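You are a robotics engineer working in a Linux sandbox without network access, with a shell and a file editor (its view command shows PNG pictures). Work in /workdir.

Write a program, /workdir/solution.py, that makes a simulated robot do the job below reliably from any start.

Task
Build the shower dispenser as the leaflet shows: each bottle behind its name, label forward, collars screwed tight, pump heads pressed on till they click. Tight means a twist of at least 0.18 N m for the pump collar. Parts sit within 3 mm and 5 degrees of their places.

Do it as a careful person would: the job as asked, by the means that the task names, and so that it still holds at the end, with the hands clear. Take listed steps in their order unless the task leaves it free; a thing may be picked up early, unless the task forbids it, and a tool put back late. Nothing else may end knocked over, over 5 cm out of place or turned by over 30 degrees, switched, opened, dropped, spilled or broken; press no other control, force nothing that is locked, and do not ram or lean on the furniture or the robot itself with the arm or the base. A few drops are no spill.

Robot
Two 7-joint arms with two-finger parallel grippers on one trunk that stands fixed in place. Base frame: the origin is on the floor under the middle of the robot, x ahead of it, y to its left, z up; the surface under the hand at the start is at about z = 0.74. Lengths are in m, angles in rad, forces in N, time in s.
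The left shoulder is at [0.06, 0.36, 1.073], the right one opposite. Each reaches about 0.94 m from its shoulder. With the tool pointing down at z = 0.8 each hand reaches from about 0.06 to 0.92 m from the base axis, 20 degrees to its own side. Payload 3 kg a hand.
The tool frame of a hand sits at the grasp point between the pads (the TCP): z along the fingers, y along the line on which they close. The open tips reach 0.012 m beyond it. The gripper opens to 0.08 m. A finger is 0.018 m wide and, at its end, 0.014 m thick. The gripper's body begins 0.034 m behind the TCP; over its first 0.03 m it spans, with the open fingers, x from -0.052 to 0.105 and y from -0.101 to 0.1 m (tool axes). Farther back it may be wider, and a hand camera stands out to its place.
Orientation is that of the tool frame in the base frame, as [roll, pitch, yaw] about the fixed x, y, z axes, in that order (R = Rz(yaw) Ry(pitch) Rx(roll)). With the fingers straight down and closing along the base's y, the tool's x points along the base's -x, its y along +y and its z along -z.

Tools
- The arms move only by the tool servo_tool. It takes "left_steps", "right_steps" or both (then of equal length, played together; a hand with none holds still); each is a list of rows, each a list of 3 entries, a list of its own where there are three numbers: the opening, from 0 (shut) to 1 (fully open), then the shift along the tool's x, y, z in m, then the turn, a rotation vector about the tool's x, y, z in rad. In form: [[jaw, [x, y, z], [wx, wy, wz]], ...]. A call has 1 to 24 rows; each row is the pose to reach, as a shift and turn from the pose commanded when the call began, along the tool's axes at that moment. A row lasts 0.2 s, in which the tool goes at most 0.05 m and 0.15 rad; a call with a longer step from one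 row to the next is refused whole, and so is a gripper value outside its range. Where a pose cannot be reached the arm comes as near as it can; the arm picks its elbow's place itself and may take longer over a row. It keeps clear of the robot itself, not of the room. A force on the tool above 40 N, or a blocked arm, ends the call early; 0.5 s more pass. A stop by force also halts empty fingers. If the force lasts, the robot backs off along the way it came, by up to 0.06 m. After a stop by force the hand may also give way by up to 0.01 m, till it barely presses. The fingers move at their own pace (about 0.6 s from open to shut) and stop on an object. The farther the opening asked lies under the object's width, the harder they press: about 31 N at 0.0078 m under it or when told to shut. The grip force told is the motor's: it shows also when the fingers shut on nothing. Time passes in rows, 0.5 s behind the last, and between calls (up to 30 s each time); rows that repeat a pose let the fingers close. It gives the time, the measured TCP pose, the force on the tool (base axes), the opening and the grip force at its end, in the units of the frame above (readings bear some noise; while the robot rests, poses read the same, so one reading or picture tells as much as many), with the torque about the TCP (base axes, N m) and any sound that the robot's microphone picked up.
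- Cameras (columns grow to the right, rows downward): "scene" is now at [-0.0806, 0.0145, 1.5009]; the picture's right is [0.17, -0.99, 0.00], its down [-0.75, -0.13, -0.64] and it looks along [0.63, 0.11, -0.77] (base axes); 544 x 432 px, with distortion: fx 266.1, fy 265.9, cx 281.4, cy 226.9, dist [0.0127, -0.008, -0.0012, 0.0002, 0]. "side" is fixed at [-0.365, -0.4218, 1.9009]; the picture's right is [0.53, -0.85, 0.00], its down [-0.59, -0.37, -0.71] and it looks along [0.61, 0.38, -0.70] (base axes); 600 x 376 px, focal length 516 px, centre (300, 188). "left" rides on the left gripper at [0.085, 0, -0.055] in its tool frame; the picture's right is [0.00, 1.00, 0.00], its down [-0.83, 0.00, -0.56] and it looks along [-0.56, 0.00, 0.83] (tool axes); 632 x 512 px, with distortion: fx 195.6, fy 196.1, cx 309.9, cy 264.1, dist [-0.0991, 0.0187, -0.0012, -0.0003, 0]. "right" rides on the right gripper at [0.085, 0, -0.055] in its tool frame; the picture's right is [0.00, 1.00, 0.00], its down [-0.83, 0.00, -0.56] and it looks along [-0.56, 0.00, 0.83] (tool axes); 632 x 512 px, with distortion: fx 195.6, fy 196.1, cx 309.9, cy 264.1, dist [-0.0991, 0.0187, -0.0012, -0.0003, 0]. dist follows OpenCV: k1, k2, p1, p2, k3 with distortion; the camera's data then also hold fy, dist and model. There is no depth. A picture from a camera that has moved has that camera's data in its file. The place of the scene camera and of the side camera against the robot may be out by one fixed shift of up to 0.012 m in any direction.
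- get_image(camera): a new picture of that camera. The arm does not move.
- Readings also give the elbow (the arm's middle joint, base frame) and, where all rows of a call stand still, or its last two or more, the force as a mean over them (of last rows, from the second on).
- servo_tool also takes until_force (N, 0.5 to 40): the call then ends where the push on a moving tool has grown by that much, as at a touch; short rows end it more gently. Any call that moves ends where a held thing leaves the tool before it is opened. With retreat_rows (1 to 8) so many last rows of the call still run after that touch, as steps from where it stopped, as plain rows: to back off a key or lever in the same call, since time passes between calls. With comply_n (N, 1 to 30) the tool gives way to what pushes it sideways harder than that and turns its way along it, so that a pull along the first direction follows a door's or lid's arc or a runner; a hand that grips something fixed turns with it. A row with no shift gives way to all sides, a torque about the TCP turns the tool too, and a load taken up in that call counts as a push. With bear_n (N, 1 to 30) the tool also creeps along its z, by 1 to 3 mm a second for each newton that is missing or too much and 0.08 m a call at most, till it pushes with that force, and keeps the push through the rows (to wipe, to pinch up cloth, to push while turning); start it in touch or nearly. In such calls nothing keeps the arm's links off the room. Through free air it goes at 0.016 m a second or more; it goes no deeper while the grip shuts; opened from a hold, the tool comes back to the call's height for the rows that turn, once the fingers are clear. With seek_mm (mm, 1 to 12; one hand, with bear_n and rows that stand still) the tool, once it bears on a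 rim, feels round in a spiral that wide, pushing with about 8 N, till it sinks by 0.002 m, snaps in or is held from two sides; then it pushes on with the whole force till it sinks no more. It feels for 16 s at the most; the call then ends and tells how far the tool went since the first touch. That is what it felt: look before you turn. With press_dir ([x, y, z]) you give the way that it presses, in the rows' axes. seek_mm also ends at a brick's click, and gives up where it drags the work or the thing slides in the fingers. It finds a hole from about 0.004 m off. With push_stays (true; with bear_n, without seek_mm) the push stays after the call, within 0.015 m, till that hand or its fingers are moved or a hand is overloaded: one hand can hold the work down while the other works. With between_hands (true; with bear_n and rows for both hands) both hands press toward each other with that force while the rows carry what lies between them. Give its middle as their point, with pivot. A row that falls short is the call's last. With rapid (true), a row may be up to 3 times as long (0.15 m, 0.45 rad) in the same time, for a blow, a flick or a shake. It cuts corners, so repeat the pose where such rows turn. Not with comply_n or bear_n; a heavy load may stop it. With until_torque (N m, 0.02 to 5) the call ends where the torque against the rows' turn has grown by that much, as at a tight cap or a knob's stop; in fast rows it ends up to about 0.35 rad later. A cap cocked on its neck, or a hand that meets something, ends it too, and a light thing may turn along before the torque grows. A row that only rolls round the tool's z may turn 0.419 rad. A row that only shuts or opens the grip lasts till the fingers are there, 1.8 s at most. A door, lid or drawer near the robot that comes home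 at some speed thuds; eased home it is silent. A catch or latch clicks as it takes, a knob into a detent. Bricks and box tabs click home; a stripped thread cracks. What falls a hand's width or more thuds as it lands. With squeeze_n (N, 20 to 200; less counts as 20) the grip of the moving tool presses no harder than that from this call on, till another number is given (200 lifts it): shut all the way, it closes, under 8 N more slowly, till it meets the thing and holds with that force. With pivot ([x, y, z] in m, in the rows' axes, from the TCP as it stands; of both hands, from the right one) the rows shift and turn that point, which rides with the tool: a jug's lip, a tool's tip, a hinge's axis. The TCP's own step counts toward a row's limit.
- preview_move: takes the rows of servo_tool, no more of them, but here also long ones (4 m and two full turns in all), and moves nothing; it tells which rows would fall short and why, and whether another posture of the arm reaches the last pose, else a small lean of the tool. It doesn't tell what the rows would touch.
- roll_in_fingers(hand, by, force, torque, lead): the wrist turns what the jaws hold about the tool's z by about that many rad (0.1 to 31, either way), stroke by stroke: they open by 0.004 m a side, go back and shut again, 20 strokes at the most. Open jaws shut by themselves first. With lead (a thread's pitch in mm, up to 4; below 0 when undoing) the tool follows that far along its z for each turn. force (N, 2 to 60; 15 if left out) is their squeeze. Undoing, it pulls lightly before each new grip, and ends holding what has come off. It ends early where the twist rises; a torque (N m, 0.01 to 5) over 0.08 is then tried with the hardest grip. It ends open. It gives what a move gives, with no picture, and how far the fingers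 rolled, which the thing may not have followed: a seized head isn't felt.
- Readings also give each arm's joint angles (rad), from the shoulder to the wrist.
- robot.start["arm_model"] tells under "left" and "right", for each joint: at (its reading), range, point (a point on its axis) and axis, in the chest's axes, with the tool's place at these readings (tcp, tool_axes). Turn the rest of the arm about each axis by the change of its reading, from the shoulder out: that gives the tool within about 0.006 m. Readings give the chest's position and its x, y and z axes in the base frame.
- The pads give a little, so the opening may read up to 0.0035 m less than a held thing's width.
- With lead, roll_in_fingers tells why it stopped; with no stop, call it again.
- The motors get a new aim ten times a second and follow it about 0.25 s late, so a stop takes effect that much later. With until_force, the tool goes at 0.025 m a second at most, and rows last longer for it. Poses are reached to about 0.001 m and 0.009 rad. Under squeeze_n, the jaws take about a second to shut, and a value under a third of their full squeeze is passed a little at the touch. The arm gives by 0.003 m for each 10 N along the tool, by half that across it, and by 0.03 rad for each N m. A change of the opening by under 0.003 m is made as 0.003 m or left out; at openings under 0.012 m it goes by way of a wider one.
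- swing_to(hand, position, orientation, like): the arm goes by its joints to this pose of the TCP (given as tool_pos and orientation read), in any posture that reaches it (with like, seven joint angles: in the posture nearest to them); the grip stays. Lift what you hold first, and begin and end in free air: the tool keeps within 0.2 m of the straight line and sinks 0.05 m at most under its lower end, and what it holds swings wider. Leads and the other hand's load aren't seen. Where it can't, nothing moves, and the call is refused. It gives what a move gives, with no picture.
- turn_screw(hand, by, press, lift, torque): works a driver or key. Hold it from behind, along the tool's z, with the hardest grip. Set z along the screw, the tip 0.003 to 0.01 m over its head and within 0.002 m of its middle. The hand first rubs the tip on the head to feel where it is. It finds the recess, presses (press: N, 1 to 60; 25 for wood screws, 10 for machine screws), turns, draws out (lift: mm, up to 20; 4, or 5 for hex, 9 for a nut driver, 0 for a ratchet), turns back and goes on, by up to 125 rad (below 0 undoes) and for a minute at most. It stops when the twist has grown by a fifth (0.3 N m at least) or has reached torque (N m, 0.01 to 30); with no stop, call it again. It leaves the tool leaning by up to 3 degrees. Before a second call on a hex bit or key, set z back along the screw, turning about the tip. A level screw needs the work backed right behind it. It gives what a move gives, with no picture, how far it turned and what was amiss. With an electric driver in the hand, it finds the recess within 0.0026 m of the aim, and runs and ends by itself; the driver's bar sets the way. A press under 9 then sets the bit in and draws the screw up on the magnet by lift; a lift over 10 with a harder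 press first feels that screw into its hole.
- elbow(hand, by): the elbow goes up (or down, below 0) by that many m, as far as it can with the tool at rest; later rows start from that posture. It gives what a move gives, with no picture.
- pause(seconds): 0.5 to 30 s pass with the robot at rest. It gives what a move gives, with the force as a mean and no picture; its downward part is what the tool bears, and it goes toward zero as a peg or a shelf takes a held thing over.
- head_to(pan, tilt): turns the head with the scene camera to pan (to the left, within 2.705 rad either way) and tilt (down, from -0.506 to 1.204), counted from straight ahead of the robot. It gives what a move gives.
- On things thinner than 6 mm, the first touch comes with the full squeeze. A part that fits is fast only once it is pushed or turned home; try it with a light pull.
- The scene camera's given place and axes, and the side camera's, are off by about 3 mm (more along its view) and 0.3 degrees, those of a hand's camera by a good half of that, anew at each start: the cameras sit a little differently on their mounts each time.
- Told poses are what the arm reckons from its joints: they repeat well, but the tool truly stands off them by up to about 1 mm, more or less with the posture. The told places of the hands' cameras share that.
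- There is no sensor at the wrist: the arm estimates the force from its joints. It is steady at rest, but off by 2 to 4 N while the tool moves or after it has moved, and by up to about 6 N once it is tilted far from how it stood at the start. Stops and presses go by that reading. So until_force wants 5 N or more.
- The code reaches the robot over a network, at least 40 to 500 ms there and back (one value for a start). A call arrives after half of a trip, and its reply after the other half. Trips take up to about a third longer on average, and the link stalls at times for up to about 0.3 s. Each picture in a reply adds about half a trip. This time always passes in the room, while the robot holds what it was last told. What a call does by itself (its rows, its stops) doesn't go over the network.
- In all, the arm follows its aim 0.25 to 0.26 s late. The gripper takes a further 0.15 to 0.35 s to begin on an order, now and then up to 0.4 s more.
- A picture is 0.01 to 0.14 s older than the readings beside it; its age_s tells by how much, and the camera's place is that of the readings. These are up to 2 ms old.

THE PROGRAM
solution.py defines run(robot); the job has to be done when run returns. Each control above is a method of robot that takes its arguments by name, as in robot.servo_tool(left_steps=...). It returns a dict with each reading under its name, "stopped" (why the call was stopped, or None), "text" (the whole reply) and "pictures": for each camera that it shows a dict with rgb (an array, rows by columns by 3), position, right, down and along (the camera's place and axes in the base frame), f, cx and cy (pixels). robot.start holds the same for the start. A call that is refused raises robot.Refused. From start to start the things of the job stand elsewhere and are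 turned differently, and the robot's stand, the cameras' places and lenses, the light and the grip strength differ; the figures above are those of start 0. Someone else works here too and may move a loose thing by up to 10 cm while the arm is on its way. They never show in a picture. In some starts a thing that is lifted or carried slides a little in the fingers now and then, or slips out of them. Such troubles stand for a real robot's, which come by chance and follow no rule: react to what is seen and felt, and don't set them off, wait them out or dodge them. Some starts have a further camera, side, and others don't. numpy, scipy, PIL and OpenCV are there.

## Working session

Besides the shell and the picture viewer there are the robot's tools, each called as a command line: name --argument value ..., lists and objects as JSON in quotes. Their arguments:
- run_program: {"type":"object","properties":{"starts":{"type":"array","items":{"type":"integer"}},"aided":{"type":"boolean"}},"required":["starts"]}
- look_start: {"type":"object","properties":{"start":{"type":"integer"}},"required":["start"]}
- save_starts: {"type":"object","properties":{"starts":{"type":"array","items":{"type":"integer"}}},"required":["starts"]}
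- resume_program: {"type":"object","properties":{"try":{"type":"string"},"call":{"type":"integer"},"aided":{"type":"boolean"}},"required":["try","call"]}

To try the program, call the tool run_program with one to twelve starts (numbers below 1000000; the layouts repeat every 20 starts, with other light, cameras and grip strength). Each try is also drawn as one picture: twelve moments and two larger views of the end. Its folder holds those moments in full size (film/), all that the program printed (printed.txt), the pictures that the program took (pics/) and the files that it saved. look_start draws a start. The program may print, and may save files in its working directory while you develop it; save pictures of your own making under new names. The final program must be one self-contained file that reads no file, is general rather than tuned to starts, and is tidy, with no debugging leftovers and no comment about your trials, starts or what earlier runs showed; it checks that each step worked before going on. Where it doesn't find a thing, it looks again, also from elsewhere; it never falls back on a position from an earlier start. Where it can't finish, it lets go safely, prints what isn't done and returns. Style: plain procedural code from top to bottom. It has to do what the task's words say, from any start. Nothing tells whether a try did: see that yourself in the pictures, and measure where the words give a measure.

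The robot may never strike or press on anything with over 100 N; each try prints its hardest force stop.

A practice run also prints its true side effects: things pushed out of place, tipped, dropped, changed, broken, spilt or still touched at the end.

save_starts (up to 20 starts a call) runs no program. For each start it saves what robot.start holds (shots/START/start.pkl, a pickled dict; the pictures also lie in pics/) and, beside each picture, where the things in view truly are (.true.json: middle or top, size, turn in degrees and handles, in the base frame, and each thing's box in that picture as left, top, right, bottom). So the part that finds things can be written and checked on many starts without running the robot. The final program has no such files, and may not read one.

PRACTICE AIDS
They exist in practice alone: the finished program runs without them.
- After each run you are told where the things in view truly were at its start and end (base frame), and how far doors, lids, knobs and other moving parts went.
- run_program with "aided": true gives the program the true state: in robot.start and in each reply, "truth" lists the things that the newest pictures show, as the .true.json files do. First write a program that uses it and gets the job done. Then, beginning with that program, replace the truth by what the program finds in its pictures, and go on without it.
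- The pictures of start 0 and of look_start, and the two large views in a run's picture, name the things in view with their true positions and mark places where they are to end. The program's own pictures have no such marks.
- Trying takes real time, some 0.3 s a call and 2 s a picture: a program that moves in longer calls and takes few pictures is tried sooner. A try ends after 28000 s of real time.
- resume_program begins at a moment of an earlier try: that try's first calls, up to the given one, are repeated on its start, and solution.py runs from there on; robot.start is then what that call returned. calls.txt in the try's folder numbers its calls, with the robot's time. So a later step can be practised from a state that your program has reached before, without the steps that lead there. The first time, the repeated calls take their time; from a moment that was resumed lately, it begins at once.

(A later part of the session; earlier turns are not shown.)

run_program --starts '[28,29,30,31,32,33,34,35,37,38,44,40]' --aided true

```text
start 28: the program ran to its end; ended at 662 s after 527 calls; force stops 0; side effects: none; picture: runs/013_start28/film.png
truly, at the start (base frame, m): locking bar middle [0.52, 0.0, 0.764], turned -90.0 degrees; square shampoo bottle middle [0.62, 0.25, 0.81], turned -90.0 degrees; dispenser pump middle [0.72, -0.18, 0.808], turned -90.0 degrees; square conditioner bottle middle [0.72, 0.18, 0.81], turned -90.0 degrees; dispenser pump middle [0.72, -0.24, 0.808], turned -90.0 degrees; square shower gel bottle middle [0.737, 0.309, 0.81], turned -176.0 degrees; dispenser pump middle [0.72, -0.3, 0.808], turned -90.0 degrees; pump collar middle [0.63, -0.175, 0.759], turned -90.0 degrees; pump head middle [0.554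, -0.151, 0.761], turned 123.0 degrees; pump collar middle [0.63, -0.241, 0.759], turned -90.0 degrees; pump head middle [0.536, -0.241, 0.761], turned -90.0 degrees; pump collar middle [0.63, -0.307, 0.759], turned -90.0 degrees; pump head middle [0.536, -0.307, 0.761], turned -90.0 degrees; letter flap of flat 8 middle [0.492, -0.596, 1.04], turned to -0.0 degrees (shut 0.0, open 80.0); letter box door of flat 8 middle [0.492, -0.596, 1.007], turned to 0.0 degrees (shut 0.0, open 88.0); letter box door of flat 6 middle [0.492, -0.596, 1.132], turned to 0.0 degrees (shut 0.0, open 88.0)
truly, at the end (base frame, m): locking bar middle [0.66, 0.0, 0.858], turned -90.0 degrees; square shampoo bottle middle [0.66, 0.069, 0.817], turned -91.0 degrees; dispenser pump middle [0.66, -0.068, 0.851], turned -91.0 degrees; square conditioner bottle middle [0.66, 0.001, 0.817], turned -91.0 degrees; dispenser pump middle [0.661, 0.069, 0.851], turned -87.0 degrees; square shower gel bottle middle [0.66, -0.068, 0.817], turned -90.0 degrees; dispenser pump middle [0.66, 0.0, 0.851], turned -91.0 degrees; pump collar middle [0.66, -0.068, 0.873], turned -73.0 degrees; pump head middle [0.652, -0.068, 0.908], turned -90.0 degrees; pump collar middle [0.66, 0.001, 0.873], turned -106.0 degrees; pump head middle [0.651, 0.0, 0.904], turned -90.0 degrees; pump collar middle [0.66, 0.069, 0.873], turned -102.0 degrees; pump head middle [0.652, 0.069, 0.904], turned -90.0 degrees; letter flap of flat 8 middle [0.492, -0.596, 1.04], turned to -0.0 degrees (shut 0.0, open 80.0); letter box door of flat 8 middle [0.492, -0.596, 1.007], turned to 0.0 degrees (shut 0.0, open 88.0); letter box door of flat 6 middle [0.492, -0.596, 1.132], turned to 0.0 degrees (shut 0.0, open 88.0)
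truly, parts that move: letter flap of flat 8 turns from 0 (shut) to 80 (open) degrees: -0 at the start, -0 to -0 on the way, -0 at the end; letter box door of flat 8 turns from 0 (shut) to 88 (open) degrees: 0 at the start, 0 to 0 on the way, 0 at the end; letter box door of flat 6 turns from 0 (shut) to 88 (open) degrees: 0 at the start, 0 to 0 on the way, 0 at the end; letter box door of flat 7 turns from 0 (shut) to 88 (open) degrees: 0 at the start, 0 to 0 on the way, 0 at the end; letter box lock of flat 7 turns from 0 (shut) to 90 (open) degrees: 0 at the start, 0 to 0 on the way, 0 at the end
done

start 29: the program ran to its end; ended at 674 s after 532 calls; force stops 0; side effects: none; picture: runs/013_start29/film.png
truly, at the start (base frame, m): locking bar middle [0.42, -0.05, 0.764], turned -90.0 degrees; square shampoo bottle middle [0.52, 0.2, 0.81], turned -90.0 degrees; dispenser pump middle [0.62, -0.23, 0.808], turned -90.0 degrees; square conditioner bottle middle [0.62, 0.13, 0.81], turned -90.0 degrees; dispenser pump middle [0.62, -0.29, 0.808], turned -90.0 degrees; square shower gel bottle middle [0.606, 0.257, 0.81], turned -123.0 degrees; dispenser pump middle [0.62, -0.35, 0.808], turned -90.0 degrees; pump collar middle [0.53, -0.225, 0.759], turned -90.0 degrees; pump head middle [0.462, -0.229, 0.761], turned 6.0 degrees; pump collar middle [0.521, -0.306, 0.759], turned 14.0 degrees; pump head middle [0.461, -0.282, 0.761], turned 176.0 degrees; pump collar middle [0.53, -0.357, 0.759], turned -90.0 degrees; pump head middle [0.436, -0.357, 0.761], turned -90.0 degrees; letter box door of flat 8 middle [0.392, -0.646, 1.007], turned to 0.0 degrees (shut 0.0, open 88.0); letter flap of flat 8 middle [0.392, -0.646, 1.04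], turned to -0.0 degrees (shut 0.0, open 80.0); letter box door of flat 6 middle [0.392, -0.646, 1.132], turned to 0.0 degrees (shut 0.0, open 88.0)
truly, at the end (base frame, m): locking bar middle [0.559, -0.05, 0.858], turned -91.0 degrees; square shampoo bottle middle [0.56, 0.019, 0.817], turned -91.0 degrees; dispenser pump middle [0.558, -0.117, 0.851], turned -90.0 degrees; square conditioner bottle middle [0.559, -0.049, 0.817], turned -91.0 degrees; dispenser pump middle [0.56, 0.019, 0.851], turned -88.0 degrees; square shower gel bottle middle [0.558, -0.118, 0.817], turned -91.0 degrees; dispenser pump middle [0.559, -0.049, 0.851], turned -91.0 degrees; pump collar middle [0.56, 0.019, 0.873], turned -72.0 degrees; pump head middle [0.55, -0.05, 0.904], turned -90.0 degrees; pump collar middle [0.558, -0.118, 0.873], turned 13.0 degrees; pump head middle [0.548, -0.121, 0.908], turned -73.0 degrees; pump collar middle [0.559, -0.049, 0.873], turned -114.0 degrees; pump head middle [0.551, 0.018, 0.904], turned -82.0 degrees; letter flap of flat 8 middle [0.392, -0.646, 1.04], turned to -0.0 degrees (shut 0.0, open 80.0); letter box door of flat 8 middle [0.392, -0.646, 1.007], turned to 0.0 degrees (shut 0.0, open 88.0); letter box door of flat 6 middle [0.392, -0.646, 1.132], turned to 0.0 degrees (shut 0.0, open 88.0)
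truly, parts that move: letter box door of flat 8 turns from 0 (shut) to 88 (open) degrees: 0 at the start, 0 to 0 on the way, 0 at the end; letter flap of flat 8 turns from 0 (shut) to 80 (open) degrees: -0 at the start, -0 to -0 on the way, -0 at the end; letter box door of flat 6 turns from 0 (shut) to 88 (open) degrees: 0 at the start, 0 to 0 on the way, 0 at the end; letter box lock of flat 7 turns from 0 (shut) to 90 (open) degrees: 0 at the start, 0 to 0 on the way, 0 at the end; letter box door of flat 7 turns from 0 (shut) to 88 (open) degrees: 0 at the start, 0 to 0 on the way, 0 at the end; letter box door of flat 5 turns from 0 (shut) to 88 (open) degrees: 0 at the start, 0 to 0 on the way, 0 at the end
done

start 30: the program ran to its end; ended at 125 s after 106 calls; force stops 0; side effects: sd bar on the floor; picture: runs/013_start30/film.png
truly, at the start (base frame, m): locking bar middle [0.52, 0.15, 0.764], turned -90.0 degrees; square shampoo bottle middle [0.62, 0.4, 0.81], turned -90.0 degrees; dispenser pump middle [0.72, -0.03, 0.808], turned -90.0 degrees; square conditioner bottle middle [0.731, 0.328, 0.81], turned 77.0 degrees; dispenser pump middle [0.72, -0.09, 0.808], turned -90.0 degrees; square shower gel bottle middle [0.72, 0.44, 0.81], turned -90.0 degrees; dispenser pump middle [0.72, -0.15, 0.808], turned -90.0 degrees; pump collar middle [0.63, -0.025, 0.759], turned -90.0 degrees; pump head middle [0.536, -0.025, 0.761], turned -90.0 degrees; pump collar middle [0.63, -0.091, 0.759], turned -90.0 degrees; pump head middle [0.565, -0.108, 0.761], turned 97.0 degrees; pump collar middle [0.641, -0.172, 0.759], turned -120.0 degrees; pump head middle [0.54, -0.167, 0.761], turned -94.0 degrees; letter flap of flat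 8 middle [0.492, -0.446, 1.04], turned to -0.0 degrees (shut 0.0, open 80.0); letter box door of flat 8 middle [0.492, -0.446, 1.007], turned to 0.0 degrees (shut 0.0, open 88.0); letter box door of flat 6 middle [0.492, -0.446, 1.132], turned to 0.0 degrees (shut 0.0, open 88.0)
truly, at the end (base frame, m): 
truly, parts that move: letter flap of flat 8 turns from 0 (shut) to 80 (open) degrees: -0 at the start, -0 to -0 on the way, -0 at the end; letter box door of flat 8 turns from 0 (shut) to 88 (open) degrees: 0 at the start, 0 to 0 on the way, 0 at the end; letter box door of flat 6 turns from 0 (shut) to 88 (open) degrees: 0 at the start, 0 to 0 on the way, 0 at the end
failed lying

start 31: the program ran to its end; ended at 758 s after 550 calls; force stops 0; side effects: none; picture: runs/013_start31/film.png
truly, at the start (base frame, m): locking bar middle [0.52, 0.1, 0.764], turned -90.0 degrees; square shampoo bottle middle [0.624, 0.316, 0.81], turned -69.0 degrees; dispenser pump middle [0.72, -0.08, 0.808], turned -90.0 degrees; square conditioner bottle middle [0.701, 0.282, 0.81], turned -113.0 degrees; dispenser pump middle [0.72, -0.14, 0.808], turned -90.0 degrees; square shower gel bottle middle [0.706, 0.368, 0.81], turned -146.0 degrees; dispenser pump middle [0.72, -0.2, 0.808], turned -90.0 degrees; pump collar middle [0.63, -0.075, 0.759], turned -90.0 degrees; pump head middle [0.536, -0.075, 0.761], turned -90.0 degrees; pump collar middle [0.63, -0.141, 0.759], turned -90.0 degrees; pump head middle [0.536, -0.141, 0.761], turned -90.0 degrees; pump collar middle [0.63, -0.207, 0.759], turned -90.0 degrees; pump head middle [0.536, -0.207, 0.761], turned -90.0 degrees; letter flap of flat 8 middle [0.492, -0.496, 1.04],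 turned to -0.0 degrees (shut 0.0, open 80.0); letter box door of flat 6 middle [0.492, -0.496, 1.132], turned to 0.0 degrees (shut 0.0, open 88.0); letter box door of flat 8 middle [0.492, -0.496, 1.007], turned to 0.0 degrees (shut 0.0, open 88.0)
truly, at the end (base frame, m): locking bar middle [0.66, 0.1, 0.858], turned -91.0 degrees; square shampoo bottle middle [0.661, 0.167, 0.817], turned -91.0 degrees; dispenser pump middle [0.66, 0.167, 0.851], turned -87.0 degrees; square conditioner bottle middle [0.66, 0.1, 0.817], turned -91.0 degrees; dispenser pump middle [0.66, 0.1, 0.851], turned -94.0 degrees; square shower gel bottle middle [0.658, 0.032, 0.817], turned -91.0 degrees; dispenser pump middle [0.658, 0.032, 0.851], turned -75.0 degrees; pump collar middle [0.658, 0.032, 0.873], turned -47.0 degrees; pump head middle [0.651, 0.1, 0.905], turned -90.0 degrees; pump collar middle [0.66, 0.1, 0.873], turned -119.0 degrees; pump head middle [0.651, 0.167, 0.904], turned -90.0 degrees; pump collar middle [0.661, 0.167, 0.873], turned -89.0 degrees; pump head middle [0.649, 0.032, 0.905], turned -91.0 degrees; letter flap of flat 8 middle [0.492, -0.496, 1.04], turned to -0.0 degrees (shut 0.0, open 80.0); letter box door of flat 8 middle [0.492, -0.496, 1.007], turned to 0.0 degrees (shut 0.0, open 88.0); letter box door of flat 6 middle [0.492, -0.496, 1.132], turned to 0.0 degrees (shut 0.0, open 88.0)
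truly, parts that move: letter flap of flat 8 turns from 0 (shut) to 80 (open) degrees: -0 at the start, -0 to -0 on the way, -0 at the end; letter box door of flat 6 turns from 0 (shut) to 88 (open) degrees: 0 at the start, 0 to 0 on the way, 0 at the end; letter box door of flat 8 turns from 0 (shut) to 88 (open) degrees: 0 at the start, 0 to 0 on the way, 0 at the end; letter box door of flat 7 turns from 0 (shut) to 88 (open) degrees: 0 at the start, 0 to 0 on the way, 0 at the end; letter flap of flat 7 turns from 0 (shut) to 80 (open) degrees: -0 at the start, -0 to -0 on the way, -0 at the end; letter box door of flat 5 turns from 0 (shut) to 88 (open) degrees: 0 at the start, 0 to 0 on the way, 0 at the end; letter flap of flat 6 turns from 0 (shut) to 80 (open) degrees: -0 at the start, -0 to -0 on the way, -0 at the end; letter box lock of flat 5 turns from 0 (shut) to 90 (open) degrees: 0 at the start, 0 to 0 on the way, 0 at the end
done

start 32: the program ran to its end; ended at 792 s after 537 calls; force stops 0; side effects: none; picture: runs/013_start32/film.png
truly, at the start (base frame, m): locking bar middle [0.47, 0.05, 0.764], turned -90.0 degrees; square shampoo bottle middle [0.57, 0.3, 0.81], turned -90.0 degrees; dispenser pump middle [0.67, -0.13, 0.808], turned -90.0 degrees; square conditioner bottle middle [0.67, 0.23, 0.81], turned -90.0 degrees; dispenser pump middle [0.67, -0.19, 0.808], turned -90.0 degrees; square shower gel bottle middle [0.67, 0.34, 0.81], turned -90.0 degrees; dispenser pump middle [0.67, -0.25, 0.808], turned -90.0 degrees; pump collar middle [0.58, -0.125, 0.759], turned -90.0 degrees; pump head middle [0.486, -0.125, 0.761], turned -90.0 degrees; pump collar middle [0.593, -0.185, 0.759], turned -156.0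 degrees; pump head middle [0.498, -0.171, 0.761], turned -124.0 degrees; pump collar middle [0.58, -0.257, 0.759], turned -90.0 degrees; pump head middle [0.486, -0.257, 0.761], turned -90.0 degrees; letter box lock of flat 7 middle [0.612, -0.56, 0.99], turned to 0.0 degrees (shut 0.0, open 90.0); letter box lock of flat 5 middle [0.612, -0.56, 1.115], turned to 0.0 degrees (shut 0.0, open 90.0); letter box door of flat 7 middle [0.712, -0.546, 1.007], turned to 0.0 degrees (shut 0.0, open 88.0)
truly, at the end (base frame, m): locking bar middle [0.61, 0.05, 0.858], turned -91.0 degrees; square shampoo bottle middle [0.611, 0.118, 0.817], turned -92.0 degrees; dispenser pump middle [0.61, -0.017, 0.851], turned 164.0 degrees; square conditioner bottle middle [0.609, 0.051, 0.817], turned -91.0 degrees; dispenser pump middle [0.61, 0.118, 0.851], turned -90.0 degrees; square shower gel bottle middle [0.609, -0.017, 0.817], turned -91.0 degrees; dispenser pump middle [0.609, 0.05, 0.851], turned -92.0 degrees; pump collar middle [0.609, 0.051, 0.873], turned -119.0 degrees; pump head middle [0.605, 0.047, 0.912], turned -71.0 degrees; pump collar middle [0.609, -0.017, 0.873], turned 54.0 degrees; pump head middle [0.601, 0.118, 0.904], turned -90.0 degrees; pump collar middle [0.611, 0.118, 0.873], turned -74.0 degrees; pump head middle [0.601, -0.017, 0.912], turned -90.0 degrees; letter flap of flat 8 middle [0.442, -0.546, 1.04], turned to -0.0 degrees (shut 0.0, open 80.0); letter box door of flat 8 middle [0.442, -0.546, 1.007], turned to 0.0 degrees (shut 0.0, open 88.0); letter box door of flat 6 middle [0.442, -0.546, 1.132], turned to 0.0 degrees (shut 0.0, open 88.0)
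truly, parts that move: letter box lock of flat 7 turns from 0 (shut) to 90 (open) degrees: 0 at the start, 0 to 0 on the way, 0 at the end; letter box lock of flat 5 turns from 0 (shut) to 90 (open) degrees: 0 at the start, 0 to 0 on the way, 0 at the end; letter box door of flat 7 turns from 0 (shut) to 88 (open) degrees: 0 at the start, 0 to 0 on the way, 0 at the end; letter flap of flat 7 turns from 0 (shut) to 80 (open) degrees: -0 at the start, -0 to -0 on the way, -0 at the end; letter flap of flat 8 turns from 0 (shut) to 80 (open) degrees: -0 at the start, -0 to -0 on the way, -0 at the end; letter box door of flat 8 turns from 0 (shut) to 88 (open) degrees: 0 at the start, 0 to 0 on the way, 0 at the end; letter box door of flat 6 turns from 0 (shut) to 88 (open) degrees: 0 at the start, 0 to 0 on the way, 0 at the end
done

start 33: the program ran to its end; ended at 776 s after 545 calls; force stops 0; side effects: none; picture: runs/013_start33/film.png
truly, at the start (base frame, m): locking bar middle [0.57, 0.05, 0.764], turned -90.0 degrees; square shampoo bottle middle [0.67, 0.3, 0.81], turned -90.0 degrees; dispenser pump middle [0.77, -0.13, 0.808], turned -90.0 degrees; square conditioner bottle middle [0.77, 0.23, 0.81], turned -90.0 degrees; dispenser pump middle [0.77, -0.19, 0.808], turned -90.0 degrees; square shower gel bottle middle [0.758, 0.331, 0.81], turned 162.0 degrees; dispenser pump middle [0.77, -0.25, 0.808], turned -90.0 degrees; pump collar middle [0.68, -0.125, 0.759], turned -90.0 degrees; pump head middle [0.615, -0.102, 0.761], turned 139.0 degrees; pump collar middle [0.68, -0.191, 0.759], turned -90.0 degrees; pump head middle [0.586, -0.191, 0.761], turned -90.0 degrees; pump collar middle [0.693, -0.272, 0.759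], turned -60.0 degrees; pump head middle [0.586, -0.257, 0.761], turned -90.0 degrees; letter flap of flat 8 middle [0.542, -0.546, 1.04], turned to -0.0 degrees (shut 0.0, open 80.0); letter box door of flat 8 middle [0.542, -0.546, 1.007], turned to 0.0 degrees (shut 0.0, open 88.0); letter box door of flat 6 middle [0.542, -0.546, 1.132], turned to 0.0 degrees (shut 0.0, open 88.0)
truly, at the end (base frame, m): locking bar middle [0.709, 0.049, 0.858], turned -90.0 degrees; square shampoo bottle middle [0.71, 0.118, 0.817], turned -90.0 degrees; dispenser pump middle [0.709, -0.018, 0.851], turned -87.0 degrees; square conditioner bottle middle [0.71, 0.05, 0.817], turned -91.0 degrees; dispenser pump middle [0.709, 0.118, 0.851], turned -85.0 degrees; square shower gel bottle middle [0.709, -0.018, 0.817], turned -91.0 degrees; dispenser pump middle [0.71, 0.05, 0.851], turned -92.0 degrees; pump collar middle [0.709, -0.018, 0.873], turned -88.0 degrees; pump head middle [0.7, -0.018, 0.904], turned -90.0 degrees; pump collar middle [0.71, 0.05, 0.873], turned -118.0 degrees; pump head middle [0.701, 0.049, 0.908], turned -80.0 degrees; pump collar middle [0.71, 0.118, 0.873], turned -31.0 degrees; pump head middle [0.701, 0.118, 0.904], turned -89.0 degrees; letter flap of flat 8 middle [0.542, -0.546, 1.04], turned to -0.0 degrees (shut 0.0, open 80.0); letter box door of flat 8 middle [0.542, -0.546, 1.007], turned to 0.0 degrees (shut 0.0, open 88.0); letter box door of flat 6 middle [0.542, -0.546, 1.132], turned to 0.0 degrees (shut 0.0, open 88.0)
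truly, parts that move: letter flap of flat 8 turns from 0 (shut) to 80 (open) degrees: -0 at the start, -0 to -0 on the way, -0 at the end; letter box door of flat 8 turns from 0 (shut) to 88 (open) degrees: 0 at the start, 0 to 0 on the way, 0 at the end; letter box door of flat 6 turns from 0 (shut) to 88 (open) degrees: 0 at the start, 0 to 0 on the way, 0 at the end; letter box lock of flat 7 turns from 0 (shut) to 90 (open) degrees: 0 at the start, 0 to 0 on the way, 0 at the end; letter box door of flat 7 turns from 0 (shut) to 88 (open) degrees: 0 at the start, 0 to 0 on the way, 0 at the end; letter box door of flat 5 turns from 0 (shut) to 88 (open) degrees: 0 at the start, 0 to 0 on the way, 0 at the end
done

start 34: the program ran to its end; ended at 555 s after 381 calls; force stops 0; side effects: none; picture: runs/013_start34/film.png
truly, at the start (base frame, m): locking bar middle [0.47, 0.05, 0.764], turned -90.0 degrees; square shampoo bottle middle [0.56, 0.296, 0.81], turned 127.0 degrees; dispenser pump middle [0.67, -0.13, 0.808], turned -90.0 degrees; square conditioner bottle middle [0.67, 0.23, 0.81], turned -90.0 degrees; dispenser pump middle [0.67, -0.19, 0.808], turned -90.0 degrees; square shower gel bottle middle [0.67, 0.34, 0.81], turned -90.0 degrees; dispenser pump middle [0.67, -0.25, 0.808], turned -90.0 degrees; pump collar middle [0.575, -0.141, 0.759], turned 86.0 degrees; pump head middle [0.486, -0.125, 0.761], turned -90.0 degrees; pump collar middle [0.58, -0.191, 0.759], turned -90.0 degrees; pump head middle [0.515, -0.179, 0.761], turned 103.0 degrees; pump collar middle [0.575, -0.264, 0.759], turned -173.0 degrees; pump head middle [0.486, -0.257, 0.761], turned -90.0 degrees; letter box door of flat 6 middle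 [0.442, -0.546, 1.132], turned to 0.0 degrees (shut 0.0, open 88.0); letter flap of flat 8 middle [0.442, -0.546, 1.04], turned to -0.0 degrees (shut 0.0, open 80.0); letter flap of flat 6 middle [0.442, -0.546, 1.165], turned to -0.0 degrees (shut 0.0, open 80.0)
truly, at the end (base frame, m): locking bar middle [0.61, 0.051, 0.858], turned -90.0 degrees; square shampoo bottle middle [0.61, 0.118, 0.817], turned -91.0 degrees; dispenser pump middle [0.611, -0.018, 0.851], turned -90.0 degrees; square conditioner bottle middle [0.61, 0.05, 0.817], turned -89.0 degrees; dispenser pump middle [0.611, 0.118, 0.851], turned -92.0 degrees; square shower gel bottle middle [0.61, -0.018, 0.817], turned -90.0 degrees; dispenser pump middle [0.61, 0.049, 0.851], turned -90.0 degrees; pump collar middle [0.575, -0.141, 0.759], turned 86.0 degrees; pump head middle [0.601, 0.049, 0.904], turned -90.0 degrees; pump collar middle [0.58, -0.191, 0.759], turned -90.0 degrees; pump head middle [0.602, -0.018, 0.904], turned -90.0 degrees; pump collar middle [0.61, 0.118, 0.873], turned -135.0 degrees; pump head middle [0.602, 0.118, 0.904], turned -90.0 degrees; letter flap of flat 8 middle [0.442, -0.546, 1.04], turned to -0.0 degrees (shut 0.0, open 80.0); letter box door of flat 8 middle [0.442, -0.546, 1.007], turned to 0.0 degrees (shut 0.0, open 88.0); letter box door of flat 6 middle [0.442, -0.546, 1.132], turned to 0.0 degrees (shut 0.0, open 88.0)
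truly, parts that move: letter box door of flat 6 turns from 0 (shut) to 88 (open) degrees: 0 at the start, 0 to 0 on the way, 0 at the end; letter flap of flat 8 turns from 0 (shut) to 80 (open) degrees: -0 at the start, -0 to -0 on the way, -0 at the end; letter flap of flat 6 turns from 0 (shut) to 80 (open) degrees: -0 at the start, -0 to -0 on the way, -0 at the end; letter box door of flat 8 turns from 0 (shut) to 88 (open) degrees: 0 at the start, 0 to 0 on the way, 0 at the end; letter box door of flat 7 turns from 0 (shut) to 88 (open) degrees: 0 at the start, 0 to 0 on the way, 0 at the end; letter flap of flat 7 turns from 0 (shut) to 80 (open) degrees: -0 at the start, -0 to -0 on the way, -0 at the end; letter box lock of flat 7 turns from 0 (shut) to 90 (open) degrees: 0 at the start, 0 to 0 on the way, 0 at the end
done

start 35: the program ran to its end; ended at 852 s after 532 calls; force stops 0; side effects: none; picture: runs/013_start35/film.png
truly, at the start (base frame, m): locking bar middle [0.52, 0.05, 0.764], turned -90.0 degrees; square shampoo bottle middle [0.62, 0.3, 0.81], turned -90.0 degrees; dispenser pump middle [0.72, -0.13, 0.808], turned -90.0 degrees; square conditioner bottle middle [0.72, 0.23, 0.81], turned -90.0 degrees; dispenser pump middle [0.72, -0.19, 0.808], turned -90.0 degrees; square shower gel bottle middle [0.72, 0.34, 0.81], turned -90.0 degrees; dispenser pump middle [0.72, -0.25, 0.808], turned -90.0 degrees; pump collar middle [0.643, -0.13, 0.759], turned 5.0 degrees; pump head middle [0.536, -0.125, 0.761], turned -90.0 degrees; pump collar middle [0.63, -0.191, 0.759], turned -90.0 degrees; pump head middle [0.536, -0.191, 0.761], turned -90.0 degrees; pump collar middle [0.63, -0.257, 0.759], turned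 -90.0 degrees; pump head middle [0.536, -0.257, 0.761], turned -90.0 degrees; letter flap of flat 8 middle [0.492, -0.546, 1.04], turned to -0.0 degrees (shut 0.0, open 80.0); letter box door of flat 8 middle [0.492, -0.546, 1.007], turned to 0.0 degrees (shut 0.0, open 88.0); letter box door of flat 6 middle [0.492, -0.546, 1.132], turned to 0.0 degrees (shut 0.0, open 88.0)
truly, at the end (base frame, m): locking bar middle [0.66, 0.05, 0.858], turned -91.0 degrees; square shampoo bottle middle [0.661, 0.119, 0.817], turned -90.0 degrees; dispenser pump middle [0.659, -0.018, 0.851], turned -84.0 degrees; square conditioner bottle middle [0.659, 0.051, 0.817], turned -91.0 degrees; dispenser pump middle [0.66, 0.119, 0.851], turned -90.0 degrees; square shower gel bottle middle [0.66, -0.018, 0.817], turned -91.0 degrees; dispenser pump middle [0.659, 0.051, 0.851], turned -93.0 degrees; pump collar middle [0.66, -0.018, 0.873], turned 24.0 degrees; pump head middle [0.651, -0.018, 0.908], turned -90.0 degrees; pump collar middle [0.659, 0.051, 0.873], turned -120.0 degrees; pump head middle [0.651, 0.05, 0.905], turned -90.0 degrees; pump collar middle [0.661, 0.119, 0.873], turned -102.0 degrees; pump head middle [0.652, 0.119, 0.905], turned -90.0 degrees; letter flap of flat 8 middle [0.492, -0.546, 1.04], turned to -0.0 degrees (shut 0.0, open 80.0); letter box door of flat 8 middle [0.492, -0.546, 1.007], turned to 0.0 degrees (shut 0.0, open 88.0); letter box door of flat 6 middle [0.492, -0.546, 1.132], turned to 0.0 degrees (shut 0.0, open 88.0)
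truly, parts that move: letter flap of flat 8 turns from 0 (shut) to 80 (open) degrees: -0 at the start, -0 to -0 on the way, -0 at the end; letter box door of flat 8 turns from 0 (shut) to 88 (open) degrees: 0 at the start, 0 to 0 on the way, 0 at the end; letter box door of flat 6 turns from 0 (shut) to 88 (open) degrees: 0 at the start, 0 to 0 on the way, 0 at the end; letter box door of flat 7 turns from 0 (shut) to 88 (open) degrees: 0 at the start, 0 to 0 on the way, 0 at the end; letter flap of flat 7 turns from 0 (shut) to 80 (open) degrees: -0 at the start, -0 to -0 on the way, -0 at the end; letter box door of flat 5 turns from 0 (shut) to 88 (open) degrees: 0 at the start, 0 to 0 on the way, 0 at the end; letter box lock of flat 8 turns from 0 (shut) to 90 (open) degrees: 0 at the start, 0 to 0 on the way, 0 at the end
done

start 37: the program ran to its end; ended at 730 s after 542 calls; force stops 0; side effects: none; picture: runs/013_start37/film.png
truly, at the start (base frame, m): locking bar middle [0.47, 0.0, 0.764], turned -90.0 degrees; square shampoo bottle middle [0.57, 0.25, 0.81], turned -90.0 degrees; dispenser pump middle [0.67, -0.18, 0.808], turned -90.0 degrees; square conditioner bottle middle [0.67, 0.18, 0.81], turned -90.0 degrees; dispenser pump middle [0.67, -0.24, 0.808], turned -90.0 degrees; square shower gel bottle middle [0.67, 0.29, 0.81], turned -90.0 degrees; dispenser pump middle [0.67, -0.3, 0.808], turned -90.0 degrees; pump collar middle [0.562, -0.191, 0.759], turned -87.0 degrees; pump head middle [0.486, -0.175, 0.761], turned -90.0 degrees; pump collar middle [0.58, -0.241, 0.759], turned -90.0 degrees; pump head middle [0.485, -0.243, 0.761], turned 19.0 degrees; pump collar middle [0.58, -0.307, 0.759], turned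 -90.0 degrees; pump head middle [0.486, -0.307, 0.761], turned -90.0 degrees; letter box lock of flat 5 middle [0.612, -0.61, 1.115], turned to 0.0 degrees (shut 0.0, open 90.0); letter box lock of flat 7 middle [0.612, -0.61, 0.99], turned to 0.0 degrees (shut 0.0, open 90.0); letter flap of flat 8 middle [0.442, -0.596, 1.04], turned to -0.0 degrees (shut 0.0, open 80.0)
truly, at the end (base frame, m): locking bar middle [0.61, 0.0, 0.858], turned -91.0 degrees; square shampoo bottle middle [0.611, 0.069, 0.817], turned -91.0 degrees; dispenser pump middle [0.607, -0.068, 0.851], turned -95.0 degrees; square conditioner bottle middle [0.61, -0.001, 0.817], turned -92.0 degrees; dispenser pump middle [0.611, 0.068, 0.851], turned -93.0 degrees; square shower gel bottle middle [0.608, -0.068, 0.817], turned -91.0 degrees; dispenser pump middle [0.61, 0.0, 0.851], turned -91.0 degrees; pump collar middle [0.608, -0.068, 0.873], turned -90.0 degrees; pump head middle [0.602, 0.068, 0.904], turned -90.0 degrees; pump collar middle [0.61, -0.001, 0.873], turned -119.0 degrees; pump head middle [0.603, -0.068, 0.914], turned -89.0 degrees; pump collar middle [0.611, 0.069, 0.873], turned -116.0 degrees; pump head middle [0.601, 0.0, 0.904], turned -90.0 degrees; letter flap of flat 8 middle [0.442, -0.596, 1.04], turned to -0.0 degrees (shut 0.0, open 80.0); letter box door of flat 8 middle [0.442, -0.596, 1.007], turned to 0.0 degrees (shut 0.0, open 88.0); letter box door of flat 6 middle [0.442, -0.596, 1.132], turned to 0.0 degrees (shut 0.0, open 88.0)
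truly, parts that move: letter box lock of flat 5 turns from 0 (shut) to 90 (open) degrees: 0 at the start, 0 to 0 on the way, 0 at the end; letter box lock of flat 7 turns from 0 (shut) to 90 (open) degrees: 0 at the start, 0 to 0 on the way, 0 at the end; letter flap of flat 8 turns from 0 (shut) to 80 (open) degrees: -0 at the start, -0 to -0 on the way, -0 at the end; letter box door of flat 8 turns from 0 (shut) to 88 (open) degrees: 0 at the start, 0 to 0 on the way, 0 at the end; letter box door of flat 6 turns from 0 (shut) to 88 (open) degrees: 0 at the start, 0 to 0 on the way, 0 at the end; letter box door of flat 7 turns from 0 (shut) to 88 (open) degrees: 0 at the start, 0 to 0 on the way, 0 at the end; letter flap of flat 7 turns from 0 (shut) to 80 (open) degrees: -0 at the start, -0 to -0 on the way, -0 at the end
done

start 38: the program ran to its end; ended at 76 s after 54 calls; force stops 0; side effects: none; picture: runs/013_start38/film.png
truly, at the start (base frame, m): locking bar middle [0.47, -0.05, 0.764], turned -90.0 degrees; square shampoo bottle middle [0.57, 0.2, 0.81], turned -90.0 degrees; dispenser pump middle [0.67, -0.23, 0.808], turned -90.0 degrees; square conditioner bottle middle [0.67, 0.13, 0.81], turned -90.0 degrees; dispenser pump middle [0.67, -0.29, 0.808], turned -90.0 degrees; square shower gel bottle middle [0.686, 0.236, 0.81], turned -179.0 degrees; dispenser pump middle [0.67, -0.35, 0.808], turned -90.0 degrees; pump collar middle [0.58, -0.225, 0.759], turned -90.0 degrees; pump head middle [0.486, -0.225, 0.761], turned -90.0 degrees; pump collar middle [0.58, -0.291, 0.759], turned -90.0 degrees; pump head middle [0.486, -0.291, 0.761], turned -90.0 degrees; pump collar middle [0.576, -0.376, 0.759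], turned 164.0 degrees; pump head middle [0.506, -0.362, 0.761], turned 164.0 degrees; letter flap of flat 8 middle [0.442, -0.646, 1.04], turned to -0.0 degrees (shut 0.0, open 80.0); letter box door of flat 8 middle [0.442, -0.646, 1.007], turned to 0.0 degrees (shut 0.0, open 88.0); letter box door of flat 6 middle [0.442, -0.646, 1.132], turned to 0.0 degrees (shut 0.0, open 88.0)
truly, at the end (base frame, m): locking bar middle [0.47, -0.05, 0.764], turned -90.0 degrees; square shampoo bottle middle [0.57, 0.2, 0.81], turned -90.0 degrees; dispenser pump middle [0.67, -0.23, 0.808], turned -90.0 degrees; square conditioner bottle middle [0.671, 0.048, 0.775], turned 160.0 degrees; dispenser pump middle [0.67, -0.29, 0.808], turned -90.0 degrees; square shower gel bottle middle [0.61, -0.118, 0.817], turned -89.0 degrees; dispenser pump middle [0.67, -0.35, 0.808], turned -90.0 degrees; pump collar middle [0.58, -0.225, 0.759], turned -90.0 degrees; pump head middle [0.486, -0.225, 0.761], turned -90.0 degrees; pump collar middle [0.58, -0.291, 0.759], turned -90.0 degrees; pump head middle [0.486, -0.291, 0.761], turned -90.0 degrees; pump collar middle [0.576, -0.376, 0.759], turned 164.0 degrees; pump head middle [0.506, -0.362, 0.761], turned 164.0 degrees; dispenser caddy middle [0.61, -0.05, 0.817], turned -90.0 degrees; grey work board middle [0.58, -0.05, 0.786], turned -90.0 degrees; letter flap of flat 8 middle [0.442, -0.646, 1.04], turned to -0.0 degrees (shut 0.0, open 80.0)
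truly, parts that move: letter flap of flat 8 turns from 0 (shut) to 80 (open) degrees: -0 at the start, -0 to -0 on the way, -0 at the end; letter box door of flat 8 turns from 0 (shut) to 88 (open) degrees: 0 at the start, 0 to 0 on the way, 0 at the end; letter box door of flat 6 turns from 0 (shut) to 88 (open) degrees: 0 at the start, 0 to 0 on the way, 0 at the end
failed lying

start 44: the program ran to its end; ended at 800 s after 561 calls; force stops 0; side effects: none; picture: runs/013_start44/film.png
truly, at the start (base frame, m): locking bar middle [0.62, 0.0, 0.764], turned -90.0 degrees; square shampoo bottle middle [0.706, 0.239, 0.81], turned 178.0 degrees; dispenser pump middle [0.82, -0.18, 0.808], turned -90.0 degrees; square conditioner bottle middle [0.82, 0.18, 0.81], turned -90.0 degrees; dispenser pump middle [0.82, -0.24, 0.808], turned -90.0 degrees; square shower gel bottle middle [0.82, 0.29, 0.81], turned -90.0 degrees; dispenser pump middle [0.82, -0.3, 0.808], turned -90.0 degrees; pump collar middle [0.73, -0.175, 0.759], turned -90.0 degrees; pump head middle [0.641, -0.155, 0.761], turned -90.0 degrees; pump collar middle [0.73, -0.241, 0.759], turned -90.0 degrees; pump head middle [0.636, -0.241, 0.761], turned -90.0 degrees; pump collar middle [0.73, -0.307, 0.759], turned -90.0 degrees; pump head middle [0.636, -0.307, 0.761], turned -90.0 degrees; letter box door of flat 8 middle [0.592, -0.596, 1.007], turned to 0.0 degrees (shut 0.0, open 88.0); letter flap of flat 8 middle [0.592, -0.596, 1.04], turned to -0.0 degrees (shut 0.0, open 80.0); letter box lock of flat 8 middle [0.492, -0.61, 0.99], turned to 0.0 degrees (shut 0.0, open 90.0)
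truly, at the end (base frame, m): locking bar middle [0.76, 0.0, 0.858], turned -91.0 degrees; square shampoo bottle middle [0.761, 0.069, 0.817], turned -91.0 degrees; dispenser pump middle [0.76, 0.068, 0.851], turned -96.0 degrees; square conditioner bottle middle [0.76, 0.0, 0.817], turned -92.0 degrees; dispenser pump middle [0.76, 0.0, 0.851], turned -94.0 degrees; square shower gel bottle middle [0.759, -0.068, 0.817], turned -90.0 degrees; dispenser pump middle [0.759, -0.068, 0.851], turned -88.0 degrees; pump collar middle [0.759, -0.068, 0.873], turned -72.0 degrees; pump head middle [0.756, -0.07, 0.912], turned -77.0 degrees; pump collar middle [0.76, 0.0, 0.873], turned -95.0 degrees; pump head middle [0.756, 0.006, 0.913], turned -101.0 degrees; pump collar middle [0.761, 0.069, 0.873], turned -110.0 degrees; pump head middle [0.752, 0.068, 0.912], turned -90.0 degrees; letter flap of flat 8 middle [0.592, -0.596, 1.04], turned to -0.0 degrees (shut 0.0, open 80.0); letter box door of flat 8 middle [0.592, -0.596, 1.007], turned to 0.0 degrees (shut 0.0, open 88.0); letter box door of flat 6 middle [0.592, -0.596, 1.132], turned to 0.0 degrees (shut 0.0, open 88.0)
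truly, parts that move: letter box door of flat 8 turns from 0 (shut) to 88 (open) degrees: 0 at the start, 0 to 0 on the way, 0 at the end; letter flap of flat 8 turns from 0 (shut) to 80 (open) degrees: -0 at the start, -0 to -0 on the way, -0 at the end; letter box lock of flat 8 turns from 0 (shut) to 90 (open) degrees: 0 at the start, 0 to 0 on the way, 0 at the end; letter box door of flat 6 turns from 0 (shut) to 88 (open) degrees: 0 at the start, 0 to 0 on the way, 0 at the end; letter box door of flat 7 turns from 0 (shut) to 88 (open) degrees: 0 at the start, 0 to 0 on the way, 0 at the end; letter box door of flat 5 turns from 0 (shut) to 88 (open) degrees: 0 at the start, 0 to 0 on the way, 0 at the end; letter flap of flat 5 turns from 0 (shut) to 80 (open) degrees: -0 at the start, -0 to -0 on the way, -0 at the end; letter box lock of flat 7 turns from 0 (shut) to 90 (open) degrees: 0 at the start, 0 to 0 on the way, 0 at the end
done

start 40: the program ran to its end; ended at 733 s after 532 calls; force stops 0; side effects: none; picture: runs/013_start40/film.png
truly, at the start (base frame, m): locking bar middle [0.42, 0.1, 0.764], turned -90.0 degrees; square shampoo bottle middle [0.534, 0.339, 0.81], turned -100.0 degrees; dispenser pump middle [0.62, -0.08, 0.808], turned -90.0 degrees; square conditioner bottle middle [0.62, 0.28, 0.81], turned -90.0 degrees; dispenser pump middle [0.62, -0.14, 0.808], turned -90.0 degrees; square shower gel bottle middle [0.602, 0.388, 0.81], turned 88.0 degrees; dispenser pump middle [0.62, -0.2, 0.808], turned -90.0 degrees; pump collar middle [0.53, -0.075, 0.759], turned -90.0 degrees; pump head middle [0.436, -0.075, 0.761], turned -90.0 degrees; pump collar middle [0.53, -0.141, 0.759], turned -90.0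 degrees; pump head middle [0.436, -0.141, 0.761], turned -90.0 degrees; pump collar middle [0.53, -0.207, 0.759], turned -90.0 degrees; pump head middle [0.467, -0.184, 0.761], turned 123.0 degrees; dispenser caddy middle [0.56, 0.1, 0.817], turned -90.0 degrees; letter flap of flat 7 middle [0.662, -0.496, 1.04], turned to -0.0 degrees (shut 0.0, open 80.0); letter box lock of flat 7 middle [0.562, -0.51, 0.99], turned to 0.0 degrees (shut 0.0, open 90.0)
truly, at the end (base frame, m): locking bar middle [0.559, 0.099, 0.858], turned -91.0 degrees; square shampoo bottle middle [0.56, 0.168, 0.817], turned -91.0 degrees; dispenser pump middle [0.56, 0.168, 0.851], turned -90.0 degrees; square conditioner bottle middle [0.56, 0.1, 0.817], turned -91.0 degrees; dispenser pump middle [0.56, 0.1, 0.851], turned -91.0 degrees; square shower gel bottle middle [0.559, 0.032, 0.817], turned -91.0 degrees; dispenser pump middle [0.56, 0.033, 0.851], turned -76.0 degrees; pump collar middle [0.559, 0.032, 0.873], turned -74.0 degrees; pump head middle [0.552, 0.168, 0.904], turned -90.0 degrees; pump collar middle [0.56, 0.168, 0.873], turned -63.0 degrees; pump head middle [0.552, 0.1, 0.904], turned -90.0 degrees; pump collar middle [0.56, 0.1, 0.873], turned -117.0 degrees; pump head middle [0.551, 0.033, 0.904], turned -90.0 degrees; letter flap of flat 8 middle [0.392, -0.496, 1.04], turned to -0.0 degrees (shut 0.0, open 80.0); letter box door of flat 8 middle [0.392, -0.496, 1.007], turned to 0.0 degrees (shut 0.0, open 88.0); letter box door of flat 6 middle [0.392, -0.496, 1.132], turned to 0.0 degrees (shut 0.0, open 88.0)
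truly, parts that move: letter flap of flat 7 turns from 0 (shut) to 80 (open) degrees: -0 at the start, -0 to -0 on the way, -0 at the end; letter box lock of flat 7 turns from 0 (shut) to 90 (open) degrees: 0 at the start, 0 to 0 on the way, 0 at the end; letter box door of flat 7 turns from 0 (shut) to 88 (open) degrees: 0 at the start, 0 to 0 on the way, 0 at the end; letter flap of flat 8 turns from 0 (shut) to 80 (open) degrees: -0 at the start, -0 to -0 on the way, -0 at the end; letter box door of flat 8 turns from 0 (shut) to 88 (open) degrees: 0 at the start, 0 to 0 on the way, 0 at the end; letter box door of flat 6 turns from 0 (shut) to 88 (open) degrees: 0 at the start, 0 to 0 on the way, 0 at the end
done
```

```bash
cd /workdir; grep -E "SLID|MOVED|LOST|TOUCH|NO PLAN|STOP|now" runs/013*/log.txt | cut -c15-260 | sed 's/  */ /g'
```

```text
29/log.txt:596 SLID head above d [ 1.1641 -0.2838 0.5027] yaw 7 tilt 0 open 0.0203
29/log.txt:598 SLID head near d [ 1.045 -0.2372 0.3024] yaw 8 tilt 0 open 0.0203
29/log.txt:649 SLID head lifted d [0.1018 0.2605 0.2997] yaw 18 tilt 0 open 0.0198
29/log.txt:654 SLID head above d [ 0.2846 0.3663 -1.4991] yaw 18 tilt 0 open 0.0198
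29/log.txt:656 SLID head near d [ 0.3842 0.1645 -0.8996] yaw 18 tilt 0 open 0.0198
30/log.txt:115 STOP stopped in row 3 (left hand): the held thing left the tool; the commanded pose is now the measured one
30/log.txt:115 LOST locking bar [0.5199, 0.1501, 0.9054] 0.0112 stopped in row 3 (left hand): the held thing left the tool; the commanded pose is now the measured one
30/log.txt:118 now None
30/log.txt:124 now None
30/log.txt:<run_path>.Trouble: stopped in row 3 (left hand): the held thing left the tool; the commanded pose is now the measured one
31/log.txt:234 SLID pump above d [ 1.9462 0.0262 -0.3992] yaw 1 tilt 1 open 0.0109
31/log.txt:237 SLID pump near d [ 2.1472 0.7262 -0.4974] yaw 1 tilt 1 open 0.0109
31/log.txt:676 SLID head above d [ 0.6253 -0.8702 -1.7188] yaw -1 tilt 1 open 0.0201
31/log.txt:678 SLID head near d [ 0.5253 -0.8705 -1.7188] yaw -1 tilt 1 open 0.0201
31/log.txt:733 SLID head lifted d [ 0.65 -0.4283 -2.2014] yaw -0 tilt 0 open 0.0201
31/log.txt:737 SLID head above d [ 0.4992 -1.2384 -2.4007] yaw -1 tilt 0 open 0.0201
31/log.txt:739 SLID head near d [ 0.2994 -1.2417 -1.9005] yaw -1 tilt 0 open 0.0201
32/log.txt:734 SLID head lifted d [ 0.0595 -0.0704 -0.0003] yaw 20 tilt 0 open 0.0196
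32/log.txt:738 SLID head above d [-0.3417 0.8288 0.102 ] yaw 20 tilt 0 open 0.0196
32/log.txt:740 SLID head near d [-0.3416 0.629 0.0016] yaw 20 tilt 0 open 0.0196
33/log.txt:717 SLID head above d [ 1.2692 -1.0494 -0.6983] yaw 10 tilt 0 open 0.0202
33/log.txt:720 SLID head near d [ 1.3689 -1.2493 -0.498 ] yaw 10 tilt 0 open 0.0202
34/log.txt:298 MOVED late pump collar ([0.545, -0.269, 0.759], -173.0, 0, [0.752, 0.766])
34/log.txt:431 NO PLAN collar 0
34/log.txt:431 NO PLAN collar -0.068
38/log.txt:68 STOP stopped in row 4 (left hand): the held thing left the tool; the commanded pose is now the measured one
38/log.txt:68 LOST square conditioner bottle [0.6695, 0.1293, 1.0065] 0.0 stopped in row 4 (left hand): the held thing left the tool; the commanded pose is now the measured one
38/log.txt:71 now ([0.671, 0.048, 0.775], 160.0, 90, [0.752, 0.798])
38/log.txt:76 now ([0.671, 0.048, 0.775], 160.0, 90, [0.752, 0.798])
38/log.txt:<run_path>.Trouble: stopped in row 4 (left hand): the held thing left the tool; the commanded pose is now the measured one
44/log.txt:125 STOP stopped in row 3 (left hand): the held thing left the tool; the commanded pose is now the measured one
44/log.txt:125 LOST locking bar [0.6195, 0.0006, 0.907] 0.0 stopped in row 3 (left hand): the held thing left the tool; the commanded pose is now the measured one
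44/log.txt:128 now ([0.621, 0.0, 0.764], -90.0, 0, [0.76, 0.768])
44/log.txt:136 now ([0.621, 0.0, 0.764], -90.0, 0, [0.76, 0.768])
44/log.txt:748 SLID head above d [ 0.2368 0.3636 -5.2194] yaw -12 tilt 11 open 0.0199
44/log.txt:751 SLID head near d [ 0.2369 0.5642 -5.6191] yaw -12 tilt 11 open 0.0199
```

```bash
cd /workdir; for s in 28 29 31 32 33 34 35 37 40 44; do echo -n "$s: "; awk '/head near/{f=1} f&&/down|pressed/{sub(/^[0-9]+ /,""); printf "%s; ",$0} /pressed/{f=0}' runs/013_start$s/log.txt | sed 's/\[[^]]*\]//g; s/down True dz//g;s/  */ /g'; echo; done; grep -h -A0 "stroke.*open" runs/013_start3[127]/log.txt | cut -c1-130 | sed 's/\[[^]]*\]//; s/  */ /g'
```

```text
28:  4.1 ; pressed snap dz -1.2 ; 5.3 ; pressed snap dz 0.2 ; 5.3 ; pressed None dz 1.5 ; 
29:  4.4 ; pressed snap dz -0.8 ; 4.1 ; pressed snap dz -0.5 ; 9.4 ; pressed None dz 9.4 ; 
31:  5.8 ; pressed snap dz 0.9 ; 5.6 ; pressed snap dz 1.7 ; 6.9 ; pressed snap dz 2.6 ; 
32:  5.4 ; pressed snap dz -0.2 ; 7.7 ; pressed None dz 2.5 ; 7.5 ; pressed None dz 7.2 ; 
33:  4.8 ; pressed snap dz 1.2 ; 6.0 ; pressed None dz 4.2 ; 5.0 ; pressed snap dz -2.0 ; 
34:  5.1 ; pressed snap dz -0.6 ; 4.3 ; pressed snap dz -0.8 ; 3.9 ; pressed snap dz -0.9 ; 
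35:  5.4 ; pressed snap dz -2.7 ; 5.2 ; pressed snap dz -1.8 ; 5.2 ; pressed None dz 0.8 ; 
37:  7.5 ; pressed snap dz -0.3 ; 4.3 ; pressed snap dz -0.1 ; 7.6 ; pressed None dz 4.0 ; 
40:  4.6 ; pressed snap dz -0.1 ; 4.3 ; pressed snap dz -0.3 ; 3.8 ; pressed snap dz -0.7 ; 
44:  7.7 ; pressed None dz 7.2 ; 8.9 ; pressed None dz 8.4 ; 7.5 ; pressed None dz 1.3 ; 
354 stroke 690 -0.1 -0.1 -0.09 open -0.08 -0.08 30.0 ([0.66, 0.168, 0.873], -44.0, 0, [0.866, 0.88])
370 stroke 805 0.19 0.08 0.05 open -0.22 -0.22 32.5 ([0.66, 0.168, 0.873], -90.0, 0, [0.866, 0.88])
388 stroke 920 0.39 0.36 0.35 open 0.13 0.12 31.2 ([0.66, 0.168, 0.873], -90.0, 0, [0.866, 0.88])
--
478 stroke 600 0.01 0.03 0.02 open 0.01 0.0 30.1 ([0.661, 0.099, 0.874], 27.0, 0, [0.867, 0.881])
498 stroke 800 0.25 0.22 0.2 open -0.07 -0.05 25.2 ([0.66, 0.1, 0.873], -111.0, 0, [0.866, 0.88])
518 stroke 1000 0.25 0.19 0.2 open -0.02 -0.01 29.0 ([0.66, 0.1, 0.873], -120.0, 0, [0.866, 0.88])
--
622 stroke 690 0.0 0.0 0.0 open -0.01 0.0 30.0 ([0.66, 0.031, 0.873], -30.0, 0, [0.866, 0.88])
638 stroke 805 0.02 -0.01 -0.02 open -0.15 -0.15 30.0 ([0.66, 0.032, 0.873], -80.0, 0, [0.866, 0.88])
655 stroke 920 0.26 0.21 0.25 open -0.2 -0.21 32.9 ([0.66, 0.031, 0.873], -82.0, 0, [0.866, 0.88])
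--
375 stroke 600 -0.08 -0.08 -0.08 open -0.06 -0.07 28.8 ([0.61, 0.118, 0.874], 60.0, 0, [0.867, 0.881])
392 stroke 720 0.01 0.0 0.01 open 0.01 0.02 29.1 ([0.61, 0.118, 0.873], -60.0, 0, [0.866, 0.88])
410 stroke 840 0.19 0.15 0.14 open -0.07 -0.07 26.6 ([0.61, 0.118, 0.873], -74.0, 0, [0.866, 0.88])
--
513 stroke 800 0.33 0.2 0.15 open -0.09 -0.09 30.7 ([0.61, 0.05, 0.873], -108.0, 0, [0.866, 0.88])
534 stroke 1000 0.22 0.21 0.21 open -0.09 -0.1 29.2 ([0.609, 0.05, 0.873], -120.0, 0, [0.866, 0.88])
--
645 stroke 690 -0.15 -0.13 -0.13 open -0.13 -0.14 28.7 ([0.609, -0.017, 0.875], -76.0, 0, [0.868, 0.882])
663 stroke 805 -0.11 -0.14 -0.13 open -0.1 -0.1 30.8 ([0.609, -0.017, 0.874], 168.0, 0, [0.867, 0.881])
681 stroke 920 -0.08 -0.14 -0.14 open -0.15 -0.15 28.4 ([0.609, -0.017, 0.873], 53.0, 0, [0.866, 0.88])
--
340 stroke 690 0.01 0.0 0.01 open 0.02 0.02 29.5 ([0.61, 0.068, 0.873], -59.0, 0, [0.866, 0.88])
356 stroke 805 0.25 0.19 0.19 open -0.11 -0.11 29.0 ([0.61, 0.068, 0.873], -112.0, 0, [0.866, 0.88])
373 stroke 920 0.4 0.32 0.33 open 0.01 -0.01 31.3 ([0.611, 0.067, 0.873], -115.0, 0, [0.866, 0.88])
--
468 stroke 800 0.33 0.25 0.21 open 0.0 0.0 30.2 ([0.61, 0.0, 0.873], -105.0, 0, [0.866, 0.88])
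488 stroke 1000 0.16 0.19 0.19 open 0.1 0.08 28.1 ([0.609, 0.0, 0.873], -120.0, 0, [0.866, 0.88])
--
587 stroke 690 -0.05 -0.1 -0.09 open -0.06 -0.05 29.5 ([0.609, -0.067, 0.873], -48.0, 0, [0.866, 0.88])
604 stroke 805 0.39 0.29 0.23 open -0.06 -0.05 31.1 ([0.608, -0.068, 0.873], -93.0, 0, [0.866, 0.88])
621 stroke 920 0.43 0.32 0.27 open -0.08 -0.07 28.4 ([0.608, -0.068, 0.873], -93.0, 0, [0.866, 0.88])
```

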